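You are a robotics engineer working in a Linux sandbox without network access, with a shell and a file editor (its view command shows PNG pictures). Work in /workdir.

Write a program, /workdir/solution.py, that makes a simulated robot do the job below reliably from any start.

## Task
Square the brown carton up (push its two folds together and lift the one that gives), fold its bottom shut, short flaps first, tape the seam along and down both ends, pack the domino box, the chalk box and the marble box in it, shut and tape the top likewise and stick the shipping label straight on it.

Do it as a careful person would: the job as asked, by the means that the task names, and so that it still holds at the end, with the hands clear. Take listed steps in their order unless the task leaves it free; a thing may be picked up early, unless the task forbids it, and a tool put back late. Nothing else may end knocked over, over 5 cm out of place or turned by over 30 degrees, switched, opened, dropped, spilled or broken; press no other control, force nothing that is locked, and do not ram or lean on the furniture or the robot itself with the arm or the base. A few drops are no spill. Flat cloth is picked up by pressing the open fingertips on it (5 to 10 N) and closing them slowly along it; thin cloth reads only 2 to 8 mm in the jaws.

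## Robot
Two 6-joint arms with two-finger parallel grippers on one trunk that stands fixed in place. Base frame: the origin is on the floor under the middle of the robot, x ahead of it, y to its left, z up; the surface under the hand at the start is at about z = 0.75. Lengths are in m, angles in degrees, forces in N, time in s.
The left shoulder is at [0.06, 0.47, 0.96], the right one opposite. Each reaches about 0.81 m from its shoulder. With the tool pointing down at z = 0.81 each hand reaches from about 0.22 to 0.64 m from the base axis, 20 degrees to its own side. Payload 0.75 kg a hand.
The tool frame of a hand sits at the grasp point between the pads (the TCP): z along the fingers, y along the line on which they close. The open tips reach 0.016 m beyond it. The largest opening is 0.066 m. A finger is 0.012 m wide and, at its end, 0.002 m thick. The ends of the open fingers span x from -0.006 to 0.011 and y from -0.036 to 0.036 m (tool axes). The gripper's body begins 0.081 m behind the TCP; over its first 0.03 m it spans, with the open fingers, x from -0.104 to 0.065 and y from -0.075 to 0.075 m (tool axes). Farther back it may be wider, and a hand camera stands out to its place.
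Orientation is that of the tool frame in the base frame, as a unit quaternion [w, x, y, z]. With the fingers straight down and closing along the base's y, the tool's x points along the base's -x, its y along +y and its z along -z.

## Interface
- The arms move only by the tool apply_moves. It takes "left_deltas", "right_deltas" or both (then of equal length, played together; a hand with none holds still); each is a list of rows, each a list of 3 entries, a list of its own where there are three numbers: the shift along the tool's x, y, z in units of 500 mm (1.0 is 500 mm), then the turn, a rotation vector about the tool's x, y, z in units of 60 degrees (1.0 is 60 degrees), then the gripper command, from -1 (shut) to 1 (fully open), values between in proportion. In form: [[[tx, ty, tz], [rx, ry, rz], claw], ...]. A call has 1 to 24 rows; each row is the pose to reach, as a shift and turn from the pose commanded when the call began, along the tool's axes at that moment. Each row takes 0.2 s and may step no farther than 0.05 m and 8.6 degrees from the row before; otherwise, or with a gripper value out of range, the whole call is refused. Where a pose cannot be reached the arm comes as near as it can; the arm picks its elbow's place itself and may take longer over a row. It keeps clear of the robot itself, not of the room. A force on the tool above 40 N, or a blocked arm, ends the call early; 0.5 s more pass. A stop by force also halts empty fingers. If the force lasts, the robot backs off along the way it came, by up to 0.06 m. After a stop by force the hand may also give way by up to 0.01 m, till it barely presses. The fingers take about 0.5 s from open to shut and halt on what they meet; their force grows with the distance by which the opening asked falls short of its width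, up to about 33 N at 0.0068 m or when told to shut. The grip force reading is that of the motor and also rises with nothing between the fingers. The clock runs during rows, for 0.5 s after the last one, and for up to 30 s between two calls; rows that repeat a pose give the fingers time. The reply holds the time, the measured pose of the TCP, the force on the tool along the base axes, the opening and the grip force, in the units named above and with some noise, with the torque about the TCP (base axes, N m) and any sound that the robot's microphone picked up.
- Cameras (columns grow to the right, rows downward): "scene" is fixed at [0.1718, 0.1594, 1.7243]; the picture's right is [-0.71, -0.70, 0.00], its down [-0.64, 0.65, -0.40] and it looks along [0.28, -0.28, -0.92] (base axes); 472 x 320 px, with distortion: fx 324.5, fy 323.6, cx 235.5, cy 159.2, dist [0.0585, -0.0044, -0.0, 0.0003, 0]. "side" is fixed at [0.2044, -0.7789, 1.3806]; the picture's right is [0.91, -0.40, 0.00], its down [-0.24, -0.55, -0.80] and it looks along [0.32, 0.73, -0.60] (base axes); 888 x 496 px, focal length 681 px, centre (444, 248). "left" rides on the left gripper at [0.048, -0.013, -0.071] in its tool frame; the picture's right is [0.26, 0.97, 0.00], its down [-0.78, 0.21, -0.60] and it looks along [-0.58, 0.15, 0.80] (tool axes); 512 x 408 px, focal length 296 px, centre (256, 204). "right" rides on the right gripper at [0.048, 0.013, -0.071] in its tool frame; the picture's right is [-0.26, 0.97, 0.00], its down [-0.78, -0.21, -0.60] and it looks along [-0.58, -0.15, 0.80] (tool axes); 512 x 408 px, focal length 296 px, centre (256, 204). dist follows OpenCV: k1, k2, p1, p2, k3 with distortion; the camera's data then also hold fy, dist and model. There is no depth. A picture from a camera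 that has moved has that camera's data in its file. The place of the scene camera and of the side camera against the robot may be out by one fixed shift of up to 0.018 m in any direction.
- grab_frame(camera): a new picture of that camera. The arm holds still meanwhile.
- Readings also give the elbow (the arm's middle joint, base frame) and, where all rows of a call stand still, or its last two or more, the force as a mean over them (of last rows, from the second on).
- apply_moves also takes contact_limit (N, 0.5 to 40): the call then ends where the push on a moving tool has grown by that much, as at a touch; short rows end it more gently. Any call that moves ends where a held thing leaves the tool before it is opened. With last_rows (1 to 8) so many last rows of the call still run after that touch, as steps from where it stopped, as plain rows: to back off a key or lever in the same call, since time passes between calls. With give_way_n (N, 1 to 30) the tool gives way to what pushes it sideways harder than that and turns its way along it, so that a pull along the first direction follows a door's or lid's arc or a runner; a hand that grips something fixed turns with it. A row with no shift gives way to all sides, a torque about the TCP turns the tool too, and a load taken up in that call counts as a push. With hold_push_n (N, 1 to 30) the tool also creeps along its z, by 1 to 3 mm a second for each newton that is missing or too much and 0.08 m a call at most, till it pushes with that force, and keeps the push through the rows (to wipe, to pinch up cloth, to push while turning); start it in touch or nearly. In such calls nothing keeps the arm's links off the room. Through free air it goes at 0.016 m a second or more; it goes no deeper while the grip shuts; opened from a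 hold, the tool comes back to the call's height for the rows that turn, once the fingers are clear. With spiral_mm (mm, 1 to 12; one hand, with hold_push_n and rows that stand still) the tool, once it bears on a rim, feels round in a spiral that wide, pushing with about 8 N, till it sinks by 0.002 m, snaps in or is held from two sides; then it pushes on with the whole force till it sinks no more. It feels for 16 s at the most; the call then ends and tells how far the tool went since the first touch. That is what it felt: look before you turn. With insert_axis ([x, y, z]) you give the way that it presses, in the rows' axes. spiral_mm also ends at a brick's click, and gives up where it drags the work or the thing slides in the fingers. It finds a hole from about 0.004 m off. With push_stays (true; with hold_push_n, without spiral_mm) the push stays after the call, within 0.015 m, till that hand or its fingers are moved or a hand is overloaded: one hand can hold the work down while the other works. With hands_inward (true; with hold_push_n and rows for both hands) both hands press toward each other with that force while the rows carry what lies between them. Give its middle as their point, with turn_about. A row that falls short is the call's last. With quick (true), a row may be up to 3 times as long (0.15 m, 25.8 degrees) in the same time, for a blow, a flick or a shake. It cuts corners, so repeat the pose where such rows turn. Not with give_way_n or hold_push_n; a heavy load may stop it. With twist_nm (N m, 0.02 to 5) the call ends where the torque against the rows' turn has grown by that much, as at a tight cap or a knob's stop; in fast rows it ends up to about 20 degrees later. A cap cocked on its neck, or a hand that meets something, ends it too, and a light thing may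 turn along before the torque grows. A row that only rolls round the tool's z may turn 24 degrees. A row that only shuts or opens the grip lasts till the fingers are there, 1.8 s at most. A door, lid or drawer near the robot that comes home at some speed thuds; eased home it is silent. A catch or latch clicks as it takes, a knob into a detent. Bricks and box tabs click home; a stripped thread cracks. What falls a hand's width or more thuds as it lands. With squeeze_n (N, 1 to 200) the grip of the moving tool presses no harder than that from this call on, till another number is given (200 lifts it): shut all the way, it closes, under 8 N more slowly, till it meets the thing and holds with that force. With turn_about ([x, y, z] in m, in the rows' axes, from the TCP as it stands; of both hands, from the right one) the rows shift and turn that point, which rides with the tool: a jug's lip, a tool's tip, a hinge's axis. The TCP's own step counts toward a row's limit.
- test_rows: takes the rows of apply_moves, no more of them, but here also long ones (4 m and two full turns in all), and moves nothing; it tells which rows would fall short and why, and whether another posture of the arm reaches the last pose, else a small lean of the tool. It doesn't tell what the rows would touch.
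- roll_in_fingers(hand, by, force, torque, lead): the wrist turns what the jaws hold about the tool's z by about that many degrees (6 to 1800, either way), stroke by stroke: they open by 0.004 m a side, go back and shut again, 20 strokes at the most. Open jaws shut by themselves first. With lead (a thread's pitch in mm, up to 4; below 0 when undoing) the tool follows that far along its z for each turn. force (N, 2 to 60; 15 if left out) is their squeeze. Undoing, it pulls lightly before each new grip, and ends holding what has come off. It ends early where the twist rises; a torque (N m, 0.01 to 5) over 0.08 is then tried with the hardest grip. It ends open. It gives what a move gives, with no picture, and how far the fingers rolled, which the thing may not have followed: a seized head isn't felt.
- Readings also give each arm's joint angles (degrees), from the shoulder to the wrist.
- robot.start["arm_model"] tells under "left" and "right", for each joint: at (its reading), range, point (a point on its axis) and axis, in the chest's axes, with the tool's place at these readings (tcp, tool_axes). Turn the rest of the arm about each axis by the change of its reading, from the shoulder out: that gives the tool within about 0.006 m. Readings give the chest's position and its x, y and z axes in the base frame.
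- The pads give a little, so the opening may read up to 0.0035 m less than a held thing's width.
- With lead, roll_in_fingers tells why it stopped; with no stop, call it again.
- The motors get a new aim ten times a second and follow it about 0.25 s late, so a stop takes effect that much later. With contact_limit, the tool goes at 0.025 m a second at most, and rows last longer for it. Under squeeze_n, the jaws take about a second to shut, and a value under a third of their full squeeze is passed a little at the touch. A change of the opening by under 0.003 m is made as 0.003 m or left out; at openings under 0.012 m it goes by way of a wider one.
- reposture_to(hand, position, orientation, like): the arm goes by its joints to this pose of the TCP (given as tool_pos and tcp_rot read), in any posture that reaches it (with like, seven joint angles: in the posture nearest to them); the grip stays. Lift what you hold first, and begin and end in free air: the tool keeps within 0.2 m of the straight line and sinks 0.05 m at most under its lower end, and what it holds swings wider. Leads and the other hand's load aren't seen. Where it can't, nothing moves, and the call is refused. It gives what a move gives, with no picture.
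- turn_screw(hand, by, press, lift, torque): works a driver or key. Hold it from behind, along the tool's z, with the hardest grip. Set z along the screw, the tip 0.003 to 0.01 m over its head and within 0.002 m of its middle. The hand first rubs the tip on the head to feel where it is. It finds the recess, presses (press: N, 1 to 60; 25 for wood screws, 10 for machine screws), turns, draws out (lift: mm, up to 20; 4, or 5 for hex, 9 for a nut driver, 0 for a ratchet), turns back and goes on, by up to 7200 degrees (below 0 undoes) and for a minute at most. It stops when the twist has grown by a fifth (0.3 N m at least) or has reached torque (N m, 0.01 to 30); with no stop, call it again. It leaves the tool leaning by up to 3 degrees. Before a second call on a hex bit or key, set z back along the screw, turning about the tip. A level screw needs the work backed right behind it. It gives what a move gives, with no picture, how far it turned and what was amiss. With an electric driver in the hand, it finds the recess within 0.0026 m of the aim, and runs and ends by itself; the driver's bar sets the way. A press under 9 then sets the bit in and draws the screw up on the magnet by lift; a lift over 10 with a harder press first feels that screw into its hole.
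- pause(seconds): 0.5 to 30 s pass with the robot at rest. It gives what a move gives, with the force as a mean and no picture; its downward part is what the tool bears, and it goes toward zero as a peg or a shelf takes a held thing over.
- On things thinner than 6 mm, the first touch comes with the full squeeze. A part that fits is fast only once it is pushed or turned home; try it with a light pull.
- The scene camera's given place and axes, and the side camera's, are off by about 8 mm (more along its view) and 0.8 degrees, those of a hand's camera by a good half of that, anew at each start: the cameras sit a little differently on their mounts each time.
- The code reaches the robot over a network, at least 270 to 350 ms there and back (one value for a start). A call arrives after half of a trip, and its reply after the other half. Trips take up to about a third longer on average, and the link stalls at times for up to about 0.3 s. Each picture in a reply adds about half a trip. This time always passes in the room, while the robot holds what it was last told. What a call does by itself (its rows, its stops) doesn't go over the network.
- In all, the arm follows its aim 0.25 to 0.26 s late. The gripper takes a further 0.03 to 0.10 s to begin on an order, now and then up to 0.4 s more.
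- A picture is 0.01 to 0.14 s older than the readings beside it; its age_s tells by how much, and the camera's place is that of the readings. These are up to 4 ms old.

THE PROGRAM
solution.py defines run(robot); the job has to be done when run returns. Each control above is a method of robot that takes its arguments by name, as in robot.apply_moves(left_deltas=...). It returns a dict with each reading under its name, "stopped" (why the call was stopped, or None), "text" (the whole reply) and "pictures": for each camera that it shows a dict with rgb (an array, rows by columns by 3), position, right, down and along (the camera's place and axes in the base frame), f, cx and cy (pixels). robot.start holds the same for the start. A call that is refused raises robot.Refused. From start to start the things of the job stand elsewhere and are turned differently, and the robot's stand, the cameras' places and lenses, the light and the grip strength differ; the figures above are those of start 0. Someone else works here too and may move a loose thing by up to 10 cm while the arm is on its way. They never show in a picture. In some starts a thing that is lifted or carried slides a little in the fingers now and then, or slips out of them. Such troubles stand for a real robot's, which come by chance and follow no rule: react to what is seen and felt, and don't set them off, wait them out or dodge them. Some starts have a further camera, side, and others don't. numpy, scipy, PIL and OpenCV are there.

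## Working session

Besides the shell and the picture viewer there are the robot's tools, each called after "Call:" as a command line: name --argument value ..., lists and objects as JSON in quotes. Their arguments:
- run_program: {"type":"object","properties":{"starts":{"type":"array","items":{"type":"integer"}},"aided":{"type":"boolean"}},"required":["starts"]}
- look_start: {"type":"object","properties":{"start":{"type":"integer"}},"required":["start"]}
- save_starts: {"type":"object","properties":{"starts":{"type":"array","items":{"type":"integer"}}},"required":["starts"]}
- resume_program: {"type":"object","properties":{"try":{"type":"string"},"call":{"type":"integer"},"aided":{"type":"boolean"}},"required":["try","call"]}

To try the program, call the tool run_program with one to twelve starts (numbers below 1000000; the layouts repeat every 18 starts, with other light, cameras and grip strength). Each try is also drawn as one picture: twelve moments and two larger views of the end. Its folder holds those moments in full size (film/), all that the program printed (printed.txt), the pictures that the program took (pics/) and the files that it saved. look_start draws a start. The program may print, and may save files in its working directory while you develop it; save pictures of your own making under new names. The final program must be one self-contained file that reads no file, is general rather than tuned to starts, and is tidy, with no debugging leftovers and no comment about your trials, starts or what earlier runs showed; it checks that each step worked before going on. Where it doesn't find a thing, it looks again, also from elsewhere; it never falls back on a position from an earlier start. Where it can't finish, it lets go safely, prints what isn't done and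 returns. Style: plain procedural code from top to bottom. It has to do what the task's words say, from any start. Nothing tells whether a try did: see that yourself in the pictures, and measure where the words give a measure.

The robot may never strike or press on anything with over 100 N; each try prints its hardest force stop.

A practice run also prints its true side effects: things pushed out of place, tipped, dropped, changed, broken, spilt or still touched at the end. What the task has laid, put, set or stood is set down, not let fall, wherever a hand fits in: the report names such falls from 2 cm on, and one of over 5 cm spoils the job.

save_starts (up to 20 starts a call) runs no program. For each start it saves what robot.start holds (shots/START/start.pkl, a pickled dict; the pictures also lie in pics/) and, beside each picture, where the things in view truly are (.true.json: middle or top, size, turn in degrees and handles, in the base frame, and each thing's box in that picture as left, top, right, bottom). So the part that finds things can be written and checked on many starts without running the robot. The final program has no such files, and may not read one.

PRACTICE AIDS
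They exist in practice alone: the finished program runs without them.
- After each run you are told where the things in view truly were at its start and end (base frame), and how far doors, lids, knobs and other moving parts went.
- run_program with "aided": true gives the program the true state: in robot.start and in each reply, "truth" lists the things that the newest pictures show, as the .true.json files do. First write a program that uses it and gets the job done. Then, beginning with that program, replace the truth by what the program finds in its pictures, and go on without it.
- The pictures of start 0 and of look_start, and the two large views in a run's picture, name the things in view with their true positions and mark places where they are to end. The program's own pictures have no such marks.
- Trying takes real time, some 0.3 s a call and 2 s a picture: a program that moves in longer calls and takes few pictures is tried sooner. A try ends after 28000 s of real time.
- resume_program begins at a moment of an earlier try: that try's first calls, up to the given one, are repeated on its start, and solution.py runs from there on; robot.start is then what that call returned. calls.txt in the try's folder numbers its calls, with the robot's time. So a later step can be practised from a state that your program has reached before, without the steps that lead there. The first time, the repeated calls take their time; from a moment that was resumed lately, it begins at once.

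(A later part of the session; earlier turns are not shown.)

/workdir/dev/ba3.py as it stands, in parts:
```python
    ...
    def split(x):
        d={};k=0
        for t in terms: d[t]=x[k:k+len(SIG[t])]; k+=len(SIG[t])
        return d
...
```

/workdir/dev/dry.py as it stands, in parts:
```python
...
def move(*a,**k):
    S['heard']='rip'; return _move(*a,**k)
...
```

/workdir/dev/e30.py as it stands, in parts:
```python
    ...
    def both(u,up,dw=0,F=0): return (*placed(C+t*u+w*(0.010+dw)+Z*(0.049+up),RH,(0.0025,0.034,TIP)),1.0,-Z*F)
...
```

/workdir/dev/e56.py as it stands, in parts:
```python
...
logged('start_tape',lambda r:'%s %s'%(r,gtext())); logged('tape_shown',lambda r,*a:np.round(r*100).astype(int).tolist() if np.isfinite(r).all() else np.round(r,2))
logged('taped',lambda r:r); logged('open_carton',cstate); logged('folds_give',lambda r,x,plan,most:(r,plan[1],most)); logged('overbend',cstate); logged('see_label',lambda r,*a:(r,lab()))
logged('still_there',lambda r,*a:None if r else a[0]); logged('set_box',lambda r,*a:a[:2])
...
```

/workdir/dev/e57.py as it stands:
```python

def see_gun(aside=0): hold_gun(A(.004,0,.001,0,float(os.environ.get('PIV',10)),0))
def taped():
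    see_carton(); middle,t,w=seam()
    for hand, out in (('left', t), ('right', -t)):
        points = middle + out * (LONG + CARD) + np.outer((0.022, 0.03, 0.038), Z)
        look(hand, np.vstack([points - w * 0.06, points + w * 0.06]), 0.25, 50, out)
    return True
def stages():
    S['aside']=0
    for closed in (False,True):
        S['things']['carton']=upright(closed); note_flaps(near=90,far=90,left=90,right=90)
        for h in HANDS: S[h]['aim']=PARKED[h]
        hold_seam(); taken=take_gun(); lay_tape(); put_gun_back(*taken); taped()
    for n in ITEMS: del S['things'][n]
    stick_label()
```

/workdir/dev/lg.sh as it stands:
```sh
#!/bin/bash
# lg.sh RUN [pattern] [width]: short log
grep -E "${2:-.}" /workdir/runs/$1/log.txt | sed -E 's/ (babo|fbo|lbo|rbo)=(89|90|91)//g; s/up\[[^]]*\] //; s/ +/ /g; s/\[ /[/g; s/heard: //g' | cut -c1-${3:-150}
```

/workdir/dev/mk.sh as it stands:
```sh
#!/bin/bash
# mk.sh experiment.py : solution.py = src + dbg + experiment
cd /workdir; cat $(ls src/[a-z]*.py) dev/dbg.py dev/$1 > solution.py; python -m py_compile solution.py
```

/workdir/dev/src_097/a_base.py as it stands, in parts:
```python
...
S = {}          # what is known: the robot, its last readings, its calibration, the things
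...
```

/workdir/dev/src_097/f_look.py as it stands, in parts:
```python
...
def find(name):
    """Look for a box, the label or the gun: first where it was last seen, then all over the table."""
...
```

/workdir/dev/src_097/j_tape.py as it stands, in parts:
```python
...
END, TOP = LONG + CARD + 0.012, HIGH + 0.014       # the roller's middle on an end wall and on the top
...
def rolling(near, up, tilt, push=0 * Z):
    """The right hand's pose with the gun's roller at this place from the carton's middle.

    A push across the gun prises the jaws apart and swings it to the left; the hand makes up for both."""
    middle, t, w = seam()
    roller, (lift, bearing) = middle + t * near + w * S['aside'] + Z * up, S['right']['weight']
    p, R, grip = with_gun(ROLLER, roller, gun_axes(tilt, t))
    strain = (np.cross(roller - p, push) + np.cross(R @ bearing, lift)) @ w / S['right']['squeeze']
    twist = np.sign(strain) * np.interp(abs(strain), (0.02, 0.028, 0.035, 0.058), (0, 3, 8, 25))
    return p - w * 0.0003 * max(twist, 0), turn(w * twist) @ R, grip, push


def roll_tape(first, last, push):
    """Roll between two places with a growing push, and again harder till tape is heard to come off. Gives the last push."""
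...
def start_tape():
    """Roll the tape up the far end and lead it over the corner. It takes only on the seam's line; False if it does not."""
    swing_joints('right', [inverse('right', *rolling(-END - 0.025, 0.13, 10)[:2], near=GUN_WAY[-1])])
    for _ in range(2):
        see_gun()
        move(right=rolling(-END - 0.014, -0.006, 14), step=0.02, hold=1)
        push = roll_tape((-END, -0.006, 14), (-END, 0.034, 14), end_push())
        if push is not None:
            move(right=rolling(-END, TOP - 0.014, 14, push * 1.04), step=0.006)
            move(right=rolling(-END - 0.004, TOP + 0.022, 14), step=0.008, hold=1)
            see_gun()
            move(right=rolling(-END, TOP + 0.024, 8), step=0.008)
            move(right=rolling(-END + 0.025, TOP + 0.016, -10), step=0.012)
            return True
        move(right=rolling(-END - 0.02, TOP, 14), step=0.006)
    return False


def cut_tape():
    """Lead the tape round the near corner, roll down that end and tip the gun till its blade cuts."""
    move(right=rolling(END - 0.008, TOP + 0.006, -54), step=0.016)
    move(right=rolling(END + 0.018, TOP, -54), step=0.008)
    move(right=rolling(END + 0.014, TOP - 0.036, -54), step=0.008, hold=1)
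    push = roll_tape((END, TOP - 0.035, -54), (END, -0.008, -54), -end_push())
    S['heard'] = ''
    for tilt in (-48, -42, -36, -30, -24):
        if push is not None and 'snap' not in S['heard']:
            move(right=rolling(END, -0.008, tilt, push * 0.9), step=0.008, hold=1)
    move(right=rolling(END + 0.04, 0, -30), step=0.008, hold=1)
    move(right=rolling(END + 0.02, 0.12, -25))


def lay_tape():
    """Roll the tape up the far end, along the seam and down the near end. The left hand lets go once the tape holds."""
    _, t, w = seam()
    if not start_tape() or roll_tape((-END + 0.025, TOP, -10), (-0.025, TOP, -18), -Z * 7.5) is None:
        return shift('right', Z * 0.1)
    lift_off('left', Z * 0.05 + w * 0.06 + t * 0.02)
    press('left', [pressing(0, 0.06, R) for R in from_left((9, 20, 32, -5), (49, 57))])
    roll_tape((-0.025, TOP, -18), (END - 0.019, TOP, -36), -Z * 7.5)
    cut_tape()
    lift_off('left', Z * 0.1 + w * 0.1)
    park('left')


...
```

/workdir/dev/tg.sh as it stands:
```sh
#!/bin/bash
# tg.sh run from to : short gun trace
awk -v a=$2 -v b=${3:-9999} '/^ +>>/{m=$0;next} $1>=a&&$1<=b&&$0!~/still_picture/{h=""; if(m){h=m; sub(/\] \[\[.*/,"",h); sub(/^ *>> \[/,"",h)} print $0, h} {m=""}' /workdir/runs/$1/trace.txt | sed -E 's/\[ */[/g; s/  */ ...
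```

```bash
cd /workdir; bash dev/lg.sh 097_start31 'tape|gun|fold_long' 150 | grep -v "take_gun\|put_gun" | head -60
```

```text
172 fold_long_flaps [388 -154 878] [-23 0 0 95 90 90 90 90] C[390 -159 876] y-24.7 th88 ft=2
191 see_gun [182.1 34.5 -24. ] piv -7.7 G piv-5 inp0 tool[190 24 -23] carton[-159 12 128]
196 roll_tape [-126. 34.] 6.0 rip G piv-4 inp-18 tool[192 -38 -19] carton[-127 1 21]
200 see_gun [195.3 34.5 -11.7] piv -3.2 G piv-4 inp1 tool[197 27 -19] carton[-133 9 74]
202 start_tape True G piv-3 inp0 tool[201 26 -17] carton[-111 -4 79]
204 roll_tape [-25. 64.] 8.7 rip, rip G piv-4 inp-0 tool[201 26 -18] carton[-38 -7 65]
212 roll_tape [106. 64.] 8.7 rip, rip, riprip G piv-3 inp-5 tool[202 11 -16] carton[92 -9 64]
217 roll_tape [126. -8.] 4.9 snap, rip G piv-3 inp19 tool[183 97 -16] carton[126 -1 -15]
244 tape_shown [67, 75, 3]
247 tape_shown [60, 58, 58]
247 tape_shown [54, 61, 62, 64, 63, 64, 64, 45, 46, 49, 48, 48, 48, 48, 49, 50, 53, 55, 56, 59, 0]
247 taped False
269 see_gun [185.2 34.5 -11.7] piv -2.4 G piv-6 inp1 tool[188 26 -24] carton[-158 11 131]
274 roll_tape [-126. 34.] 5.9 rip G piv-3 inp-17 tool[192 -34 -14] carton[-124 -8 29]
278 see_gun [195.8 34.5 -0.6] piv -0.9 G piv-0 inp1 tool[197 28 -6] carton[-132 6 78]
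280 start_tape True G piv-1 inp1 tool[201 28 -7] carton[-108 -6 80]
282 roll_tape [-25. 64.] 8.7 rip, rip G piv-1 inp0 tool[200 28 -8] carton[-34 -11 65]
290 roll_tape [106. 64.] 8.7 rip, rip, riprip G piv-1 inp-4 tool[202 15 -7] carton[94 -10 65]
295 roll_tape [126. -8.] 4.9 snap, rip G piv-2 inp19 tool[183 97 -8] carton[126 -5 -11]
319 tape_shown [75, 77, 0]
322 tape_shown [61, 60, 59]
322 tape_shown [48, 62, 63, 64, 64, 64, 44, 47, 48, 49, 48, 48, 49, 49, 49, 46, 44, 43, 46, 48, 50]
322 taped False
345 see_gun [185.7 34.5 -19.5] piv -5.3 G piv-6 inp0 tool[190 24 -24] carton[-162 4 128]
350 roll_tape [-126. 34.] 5.9 rip G piv-3 inp-17 tool[193 -35 -17] carton[-125 -8 29]
354 see_gun [196.3 34.5 -4.3] piv -1.7 G piv-2 inp1 tool[199 27 -13] carton[-134 3 79]
356 start_tape True G piv-2 inp1 tool[202 29 -14] carton[-108 -13 79]
364 roll_tape [-25. 64.] False G piv-2 inp-0 tool[197 26 -12] carton[-35 -18 65]
393 see_gun [185.9 34.5 -19.3] piv -5.4 G piv-6 inp1 tool[189 27 -25] carton[-158 15 131]
398 roll_tape [-126. 34.] 5.9 rip G piv-3 inp-18 tool[192 -37 -16] carton[-126 3 28]
402 see_gun [195.8 34.5 -8.3] piv -3.1 G piv-3 inp0 tool[199 24 -17] carton[-137 9 79]
404 start_tape True G piv-3 inp1 tool[201 29 -16] carton[-109 -2 79]
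406 roll_tape [-25. 64.] 8.7 rip, rip G piv-4 inp1 tool[201 29 -16] carton[-35 -4 65]
414 roll_tape [106. 64.] 8.7 rip, rip, riprip G piv-4 inp-4 tool[202 15 -15] carton[94 -5 64]
419 roll_tape [126. -8.] 4.8 snap, rip G piv-3 inp20 tool[183 99 -15] carton[126 1 -15]
447 tape_shown [71, 69, 2]
450 tape_shown [59, 59, 59]
450 tape_shown [48, 61, 62, 62, 64, 64, 64, 46, 45, 47, 48, 49, 49, 48, 48, 46, 45, 43, 41, 44, 47]
450 taped False
```

```bash
cd /workdir && for s in 14 15 16 29 30; do echo == $s; bash dev/lg.sh 097_start$s 'roll_tape|taped|open_carton|overbend|folds_give|still_there|drag|slide_flat' 110 | sed -E 's/tool\[[^]]*\] //; s/C\[.*(th[0-9]+).*/\1/' | cut -c1-80; done
```

```text
== 14
55 folds_give (True, (0, 16, 0), 20)
64 open_carton [420 -210 824] [90 0 90 72 0 0 0 0] th84
90 overbend [415 -209 827] [90 0 90 90 0 0 0 0] th93
184 roll_tape [-126. 34.] 5.6 rip G piv-3 inp-10 carton[-127 -1 31]
192 roll_tape [-25. 64.] 8.7 rip, rip G piv-3 inp-1 carton[-32 -6 65]
200 roll_tape [106. 64.] 8.7 rip, rip, riprip G piv-2 inp-3 carton[100 -7 64]
205 roll_tape [126. -8.] 5.6 rip G piv-3 inp12 carton[126 -2 -7]
235 taped True
474 roll_tape [-126. 34.] 5.6 snap, rip G piv-3 inp-11 carton[-126 3 27]
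482 roll_tape [-25. 64.] 8.7 rip, rip G piv-2 inp-0 carton[-28 1 65]
490 roll_tape [106. 64.] 8.7 rip, rip, riprip G piv-2 inp-3 carton[101 0 65]
495 roll_tape [126. -8.] 5.6 rip, snap, rip G piv-6 inp11 carton[127 -9 -8]
523 taped True
== 15
52 slide_flat [0.395 -0.105 0.755 90. ] [395 -99 755] [90 0 90 2 0 0 0 0] th2
69 folds_give (True, (0, 16, 0), 20)
78 open_carton [420 -153 824] [90 0 90 72 0 0 0 0] th78
104 overbend [423 -118 828] [91 0 90 90 0 0 0 0] th93
199 roll_tape [-126. 34.] 5.6 rip G piv-2 inp-12 carton[-126 -1 28]
207 roll_tape [-25. 64.] 8.7 rip, rip G piv-2 inp-1 carton[-32 -6 65]
215 roll_tape [106. 64.] 8.7 rip, rip, riprip G piv-2 inp-3 carton[98 -7 65]
220 roll_tape [126. -8.] 5.6 rip G piv-4 inp14 carton[126 -5 -8]
248 taped True
410 still_there marble box
492 roll_tape [-126. 34.] 5.6 snap, rip G piv-2 inp-13 carton[-127 0 26]
500 roll_tape [-25. 64.] 8.7 rip, rip G piv-2 inp-1 carton[-34 -6 65]
508 roll_tape [106. 64.] 8.7 rip, rip, riprip G piv-1 inp-3 carton[98 -5 64]
513 roll_tape [126. -8.] 5.6 rip, snap, rip G piv-1 inp15 carton[128 -2 -12]
541 taped True
== 16
55 folds_give (True, (0, 16, 0), 20)
64 open_carton [420 -188 827] [90 0 90 72 0 0 0 0] th83
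90 overbend [412 -183 831] [90 0 90 90 0 0 0 0] th93
184 roll_tape [-126. 34.] 5.6 rip G piv-4 inp-7 carton[-126 2 29]
192 roll_tape [-25. 64.] 8.7 rip, rip G piv-5 inp-1 carton[-31 -5 65]
200 roll_tape [106. 64.] 8.7 rip, rip, riprip G piv-6 inp-2 carton[100 -7 65]
205 roll_tape [126. -8.] 5.6 rip G piv-8 inp7 carton[127 -12 -5]
232 taped True
472 roll_tape [-126. 34.] 5.6 snap, rip G piv-6 inp-7 carton[-127 -4 29]
480 roll_tape [-25. 64.] 8.7 rip, rip G piv-6 inp-1 carton[-30 -4 65]
488 roll_tape [106. 64.] 8.7 rip, rip, riprip G piv-5 inp-2 carton[102 -4 65]
493 roll_tape [126. -8.] 5.6 rip, snap, rip G piv-6 inp7 carton[127 -2 -4]
520 taped True
== 29
52 slide_flat [0.37 -0.235 0.757 90. ] [370 -229 757] [90 0 90 2 0 0 0 0] th2
69 folds_give (True, (0.02, 16, 0), 20)
78 open_carton [390 -268 826] [90 0 90 72 0 0 0 0] th74
102 overbend [389 -235 830] [90 0 90 90 0 0 0 0] th93
196 roll_tape [-126. 34.] 5.6 rip G piv-6 inp-5 carton[-126 -1 35]
204 roll_tape [-25. 64.] 8.7 rip, rip G piv-5 inp-6 carton[-54 1 64]
212 roll_tape [106. 64.] 8.7 rip, rip, riprip G piv-5 inp-4 carton[91 -2 64]
217 roll_tape [126. -8.] 5.6 rip G piv-7 inp9 carton[126 -1 -5]
243 taped True
444 still_there marble box
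526 roll_tape [-126. 34.] 5.6 snap, rip G piv-6 inp-6 carton[-125 1 33]
534 roll_tape [-25. 64.] 8.7 rip, rip G piv-6 inp-1 carton[-30 -3 65]
542 roll_tape [106. 64.] 8.7 rip, rip, riprip G piv-6 inp-1 carton[107 -5 65]
547 roll_tape [126. -8.] 5.6 rip, snap, rip G piv-9 inp7 carton[127 -9 -2]
573 taped True
== 30
52 slide_flat [0.42 -0.191 0.756 90. ] [420 -185 756] [90 0 90 2 0 0 0 0] th2
69 folds_give (True, (0, 16, 0), 20)
78 open_carton [420 -221 825] [90 0 90 72 0 0 0 0] th77
101 overbend [419 -181 829] [91 0 90 90 0 0 0 0] th93
196 roll_tape [-126. 34.] 5.6 rip, rip G piv-6 inp-6 carton[-125 1 34]
204 roll_tape [-25. 64.] 8.7 rip, rip G piv-6 inp-1 carton[-32 0 65]
212 roll_tape [106. 64.] 8.7 rip, rip, riprip G piv-6 inp-1 carton[104 -2 64]
221 roll_tape [126. -8.] False G piv-11 inp15 carton[127 -17 -2]
246 taped True
409 still_there marble box
491 roll_tape [-126. 34.] 5.6 snap, rip G piv-7 inp-7 carton[-126 1 31]
499 roll_tape [-25. 64.] 8.7 rip, rip G piv-5 inp-1 carton[-30 -3 65]
507 roll_tape [106. 64.] 8.7 rip, rip, riprip G piv-5 inp-2 carton[104 -4 64]
512 roll_tape [126. -8.] 5.6 rip, snap, rip G piv-9 inp7 carton[126 -12 -4]
538 taped True
```

```bash
cd /workdir && bash dev/tg.sh 097_start29 199 218 150; echo; bash dev/tg.sh 097_start31 210 221 150
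```

```text
201 start_tape R [565 -229 1149] e[2 1 1] F[9 0 -6] g21.8 | 386 -156 876 y-23.0 piv-7 inp-1 tool[186 32 -25] carton[-137 0 91] 
202 start_tape R [488 -195 1151] e[2 1 2] F[8 1 -5] g21.8 | 386 -156 876 y-23.0 piv-7 inp-1 tool[186 33 -25] carton[-110 1 85] 
203 roll_tape R [487 -196 1129] e[2 0 -5] F[3 0 2] g21.6 | 386 -156 876 y-23.0 piv-7 inp-1 tool[186 32 -25] carton[-116 -2 62] 
204 roll_tape R [394 -156 1127] e[2 -1 -5] F[7 2 0] g22.9 | 386 -156 876 y-23.0 piv-5 inp-6 tool[190 15 -20] carton[-54 1 64] 'rip, rip'
205 lift_off L [329 -65 999] e[0 -1 2] F[4 -9 -1] g43.5 | 386 -155 876 y-23.1 piv-5 inp-6 tool[191 15 -20] carton[-54 1 64] 
206 travel L [415 -96 986] e[-1 1 -3] F[-9 9 -1] g0.0 | 386 -155 876 y-23.1 piv-5 inp-6 tool[191 16 -21] carton[-53 0 64] 
207 set_on L [416 -97 950] e[0 0 -2] F[2 -1 3] g0.0 | 386 -155 876 y-23.1 piv-5 inp-6 tool[190 16 -20] carton[-53 0 64] 
208 set_on L [416 -98 945] e[0 0 1] F[1 -2 5] g0.0 | 386 -155 876 y-23.0 piv-5 inp-6 tool[190 16 -20] carton[-53 0 64] 
209 set_on L [416 -98 945] e[0 0 1] F[0 -1 20] g0.0 | 386 -155 876 y-23.1 piv-5 inp-6 tool[190 17 -21] carton[-51 -1 64] 
210 roll_tape R [392 -156 1128] e[0 0 -4] F[0 1 -2] g22.7 | 386 -155 876 y-23.1 piv-5 inp-5 tool[190 19 -21] carton[-46 0 64] 
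211 roll_tape R [263 -100 1115] e[45 -19 1] F[6 4 0] g22.3 | 386 -155 876 y-23.0 piv-5 inp-5 tool[190 20 -23] carton[54 -1 64] 'rip, rip, rip'
212 roll_tape R [220 -81 1109] e[2 -1 -5] F[4 3 3] g22.3 | 386 -155 876 y-23.0 piv-5 inp-4 tool[189 22 -22] carton[91 -2 64] 'rip'
213 cut_tape R [163 -56 1090] e[0 0 4] F[1 -1 0] g21.6 | 386 -155 876 y-23.0 piv-5 inp-0 tool[188 34 -22] carton[110 3 76] 
214 cut_tape R [139 -46 1084] e[0 0 3] F[0 -6 -2] g21.6 | 386 -155 876 y-23.1 piv-5 inp-1 tool[188 33 -22] carton[135 2 71] 
215 cut_tape R [142 -45 1049] e[0 2 5] F[-1 1 0] g21.6 | 386 -155 876 y-23.0 piv-5 inp-1 tool[188 32 -22] carton[131 6 37] 
216 roll_tape R [152 -49 1047] e[-3 4 1] F[-6 8 -8] g22.9 | 386 -155 876 y-23.1 piv-7 inp6 tool[181 55 -28] carton[127 -2 30] 'rip'
217 roll_tape R [154 -50 1014] e[-1 3 6] F[-5 3 1] g23.5 | 386 -155 876 y-23.1 piv-7 inp9 tool[179 64 -28] carton[126 -1 -5] 'rip'
218 cut_tape R [167 -56 1022] e[-2 3 1] F[-4 8 -9] g23.5 | 386 -155 876 y-23.1 piv-6 inp9 tool[179 65 -27] carton[127 -1 -10] 

210 roll_tape R [387 -155 1140] e[0 -1 2] F[1 -1 7] g21.7 | 391 -157 876 y-24.7 piv-3 inp0 tool[200 27 -17] carton[-34 -5 65] 
211 roll_tape R [257 -98 1122] e[45 -20 2] F[5 4 4] g22.7 | 391 -157 876 y-24.7 piv-4 inp-5 tool[201 13 -17] carton[57 -8 65] 'rip, rip, rip'
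212 roll_tape R [213 -79 1114] e[1 -2 -6] F[2 1 4] g23.0 | 391 -157 876 y-24.7 piv-3 inp-5 tool[202 11 -16] carton[92 -9 64] 'rip'
213 cut_tape R [156 -52 1093] e[0 1 3] F[0 -3 -1] g21.7 | 391 -157 876 y-24.7 piv-3 inp1 tool[201 34 -14] carton[114 -1 72] 
214 cut_tape R [133 -42 1087] e[1 0 3] F[1 -7 -3] g21.7 | 391 -157 876 y-24.7 piv-3 inp1 tool[201 34 -15] carton[139 -1 66] 
215 cut_tape R [136 -43 1053] e[0 1 4] F[-1 2 0] g21.7 | 391 -157 876 y-24.7 piv-3 inp1 tool[200 35 -14] carton[137 1 32] 
216 roll_tape R [148 -47 1049] e[0 2 0] F[-2 8 -7] g26.0 | 391 -157 876 y-24.6 piv-3 inp16 tool[188 86 -17] carton[126 -4 21] 
217 roll_tape R [148 -48 1015] e[0 1 3] F[-5 4 0] g27.0 | 391 -157 876 y-24.6 piv-3 inp19 tool[183 97 -16] carton[126 -1 -15] 'snap, rip'
218 cut_tape R [163 -54 1025] e[1 2 -1] F[-2 8 -8] g27.0 | 391 -157 876 y-24.6 piv-3 inp19 tool[184 95 -15] carton[125 -2 -18] 
219 cut_tape R [174 -59 1040] e[-4 3 2] F[-6 9 -5] g27.0 | 391 -157 876 y-24.6 piv-4 inp19 tool[182 96 -18] carton[128 -2 -12] 
220 cut_tape R [189 -67 1051] e[-6 3 4] F[-9 6 -4] g27.0 | 395 -158 876 y-23.6 piv-4 inp19 tool[183 95 -17] carton[133 -3 -9] 
221 cut_tape R [205 -76 1061] e[-7 1 5] F[-10 4 -3] g27.0 | 400 -160 876 y-22.2 piv-4 inp19 tool[183 94 -19] carton[137 -5 -7] 
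```

```bash
cd /workdir && python - <<'EOF'
p='src/j_tape.py'; s=open(p).read()
s=s.replace('''    move(right=rolling(END - 0.008, TOP + 0.006, -54), step=0.016)
    move(right=rolling(END + 0.018, TOP, -54), step=0.008)
''','''    move(right=rolling(END, TOP, -40, S['right']['push']), step=0.005)
    move(right=rolling(END + 0.008, TOP + 0.004, -43), step=0.008)
    move(right=rolling(END + 0.018, TOP, -54), step=0.012)
''')
s=s.replace("(END - 0.019, TOP, -36), -Z * 7.5)","(END - 0.028, TOP, -35), -Z * 7.5)")
s=s.replace("move(right=rolling(-END + 0.025, TOP + 0.016, -10), step=0.012)","move(right=rolling(-END + 0.032, TOP + 0.016, -10), step=0.012)")
s=s.replace("roll_tape((-END + 0.025, TOP, -10), (-0.025, TOP, -18)","roll_tape((-END + 0.032, TOP, -10), (-0.025, TOP, -18)")
s=s.replace('''    A push across the gun prises the jaws apart and swings it to the left; the hand makes up for both."""''','''    A push across the gun prises the jaws apart and swings it to the left, and a trailing gun hangs to the right;
    the hand makes up for all that."""''')
s=s.replace('''    roller, (lift, bearing) = middle + t * near + w * S['aside'] + Z * up, S['right']['weight']
''','''    roller, (lift, bearing) = middle + t * near + w * (S['aside'] + 0.004 * (tilt < 0)) + Z * up, S['right']['weight']
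''')
open(p,'w').write(s)
EOF
cat dev/e57.py | tail -8; PIV=-3 GRASP=21 python dev/dry.py e57.py $(cat dev/all.txt) 2>&1 | cut -c1-170 | tail -50
```

```text
def stages():
    S['aside']=0
    for closed in (False,True):
        S['things']['carton']=upright(closed); note_flaps(near=90,far=90,left=90,right=90)
        for h in HANDS: S[h]['aim']=PARKED[h]
        hold_seam(); taken=take_gun(); lay_tape(); put_gun_back(*taken); taped()
    for n in ITEMS: del S['things'][n]
    stick_label()
    stick_label:102>take_label:70 l:label=1 [[56, 31, 112, -108, 50, 52]]
    ok, robot time 375 cpu 3
009_start1
    lay_tape:184>cut_tape:167>roll_tape:132 r:trunk=10 [[77, 22, 146, 2, -81, -69]]
    stick_label:102>take_label:68>set_grip:342 l:label=1 [[51, 29, 132, -127, 56, 74]]
    stick_label:102>take_label:70 l:label=1 [[53, 20, 136, -121, 54, 68]]
    ok, robot time 376 cpu 3
060_start2
    stick_label:102>take_label:68>set_grip:342 l:label=1 [[56, 39, 104, -105, 51, 51]]
    stick_label:102>take_label:70 l:label=1 [[58, 32, 108, -101, 52, 47]]
    ok, robot time 374 cpu 3
060_start3
    stick_label:102>take_label:68>set_grip:342 l:label=1 [[44, 41, 99, -108, 48, 50]]
    stick_label:102>take_label:70 l:label=1 [[46, 34, 103, -103, 49, 45]]
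    ok, robot time 371 cpu 3
060_start4
    stick_label:102>take_label:68>set_grip:342 l:label=1 [[47, 45, 90, -99, 50, 42]]
    stick_label:102>take_label:70 l:label=1 [[49, 39, 94, -96, 51, 38]]
    ok, robot time 372 cpu 3
060_start5
    stick_label:102>take_label:68>set_grip:342 l:label=1 [[50, 55, 70, -89, 51, 28]]
    stick_label:102>take_label:70 l:label=1 [[52, 48, 75, -86, 53, 26]]
    ok, robot time 368 cpu 3
060_start6
    stick_label:102>take_label:67 l:label=12 [[11, 44, 77, 19, 100, 114]]
    stick_label:102>take_label:68>set_grip:342 l:label=0 [[11, 44, 77, 19, 100, 114]]
    stick_label:102>take_label:70 l:label=2 [[10, 43, 70, 19, 108, 116]]
    ok, robot time 376 cpu 3
009_start7
    stick_label:102>take_label:68>set_grip:342 l:label=1 [[50, 39, 106, -110, 50, 54]]
    stick_label:102>take_label:70 l:label=1 [[53, 32, 109, -105, 50, 49]]
    ok, robot time 375 cpu 3
060_start8
    stick_label:102>take_label:68>set_grip:342 l:label=1 [[39, 34, 118, -126, 48, 66]]
    stick_label:102>take_label:70 l:label=1 [[42, 26, 122, -121, 47, 61]]
    ok, robot time 376 cpu 3
084_start9
    stick_label:102>take_label:68>set_grip:342 l:label=1 [[63, 34, 118, -103, 58, 60]]
    stick_label:102>take_label:70 l:label=1 [[66, 26, 121, -98, 59, 55]]
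    ok, robot time 372 cpu 3
084_start13
    lay_tape:184>cut_tape:167>roll_tape:132 r:trunk=11 [[77, 22, 146, 2, -81, -69]]
    stick_label:102>take_label:68>set_grip:342 l:label=1 [[60, 44, 94, -95, 56, 45]]
    stick_label:102>take_label:70 l:label=1 [[62, 38, 98, -91, 57, 41]]
    ok, robot time 370 cpu 3
084_start17
    lay_tape:184>cut_tape:167>roll_tape:132 r:trunk=11 [[77, 22, 146, 2, -81, -69]]
    stick_label:102>take_label:68>set_grip:342 l:label=1 [[68, 42, 100, -90, 62, -132]]
    stick_label:102>take_label:70 l:label=1 [[71, 36, 102, -86, 64, -136]]
    ok, robot time 389 cpu 3
```

```bash
cd /workdir && bash dev/mk.sh e56.py; cat > dev/sm.sh <<'EOF'
#!/bin/bash
# sm.sh NNN : one summary per start
for r in /workdir/runs/$1_start*; do echo "== $(basename $r) $(tail -1 $r/printed.txt | cut -c1-60)"
grep -E 'roll_tape|taped|open_carton|overbend|folds_give|still_there|drag|slide_flat|see_label' $r/log.txt | python -c "
import sys,re
o=[]
for l in sys.stdin:
    w=l.split(); n=w[1]
    if n=='roll_tape':
        m=re.search(r'inp(-?\d+).*carton\[([^]]*)\]',l); o.append(('!' if 'False' in l else '')+('(%s|%s)'%(','.join(m.group(2).split()),m.group(1)) if m else '?'))
    elif n in('open_carton','overbend','slide_flat'):
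        m=re.search(r' th(\d+)',l); o.append(n[:4]+(m.group(1) if m else ''))
    elif n=='folds_give': o.append('pop' if 'True' in l else 'NOPOP')
    elif n=='taped': o.append('OK;' if 'True' in l else 'UNTAPED;')
    elif n=='see_label': o.append('label'+re.sub(r' +','',l[l.rfind('array(')+6:l.find('C[')])[:32])
    else: o.append(w[0]+':'+' '.join(w[1:3]))
print(' '.join(o))"
done
EOF
bash dev/sm.sh 097
```

```text
== 097_start14 The carton is packed, taped and labelled.
pop open84 over93 (-127,-1,31|-10) (-32,-6,65|-1) (100,-7,64|-3) (126,-2,-7|12) OK; (-126,3,27|-11) (-28,1,65|-0) (101,0,65|-3) (127,-9,-8|11) OK; label[-4.,31.,132.]),-111.0,28,[0.911 label[2.,30.,53.]),-112.0,0,[0.854,0.
== 097_start15 The carton is packed, taped and labelled.
slid2 pop open78 over93 (-126,-1,28|-12) (-32,-6,65|-1) (98,-7,65|-3) (126,-5,-8|14) OK; 410:still_there marble (-127,0,26|-13) (-34,-6,65|-1) (98,-5,64|-3) (128,-2,-12|15) OK; label[-3.,33.,132.]),-117.0,28,[0.91, label[3.,30.,53.]),-115.0,0,[0.854,0.
== 097_start16 The carton is packed, taped and labelled.
pop open83 over93 (-126,2,29|-7) (-31,-5,65|-1) (100,-7,65|-2) (127,-12,-5|7) OK; (-127,-4,29|-7) (-30,-4,65|-1) (102,-4,65|-2) (127,-2,-4|7) OK; label[-6.,28.,130.]),-117.0,28,[0.909 label[3.,31.,53.]),-115.0,0,[0.854,0.
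== 097_start29 The carton is packed, taped and labelled.
slid2 pop open74 over93 (-126,-1,35|-5) (-54,1,64|-6) (91,-2,64|-4) (126,-1,-5|9) OK; 444:still_there marble (-125,1,33|-6) (-30,-3,65|-1) (107,-5,65|-1) (127,-9,-2|7) OK; label[-4.,32.,130.]),-111.0,28,[0.909 label[3.,30.,53.]),-111.0,0,[0.854,0.
== 097_start30 The carton is packed, taped and labelled.
slid2 pop open77 over93 (-125,1,34|-6) (-32,0,65|-1) (104,-2,64|-1) !(127,-17,-2|15) OK; 409:still_there marble (-126,1,31|-7) (-30,-3,65|-1) (104,-4,64|-2) (126,-12,-4|7) OK; label[-2.,30.,132.]),-112.0,28,[0.911 label[2.,31.,53.]),-111.0,0,[0.854,0.
== 097_start31 Not done: shutting and taping the bottom; packing the boxes;
slid2 pop open77 over93 (-127,1,21|-18) (-38,-7,65|-0) (92,-9,64|-5) (126,-1,-15|19) UNTAPED; (-124,-8,29|-17) (-34,-11,65|0) (94,-10,65|-4) (126,-5,-11|19) UNTAPED; (-125,-8,29|-17) !(-35,-18,65|-0) (-126,3,28|-18) (-35,-4,65|1) (94,-5,64|-4) (126,1,-15|20) UNTAPED;
```

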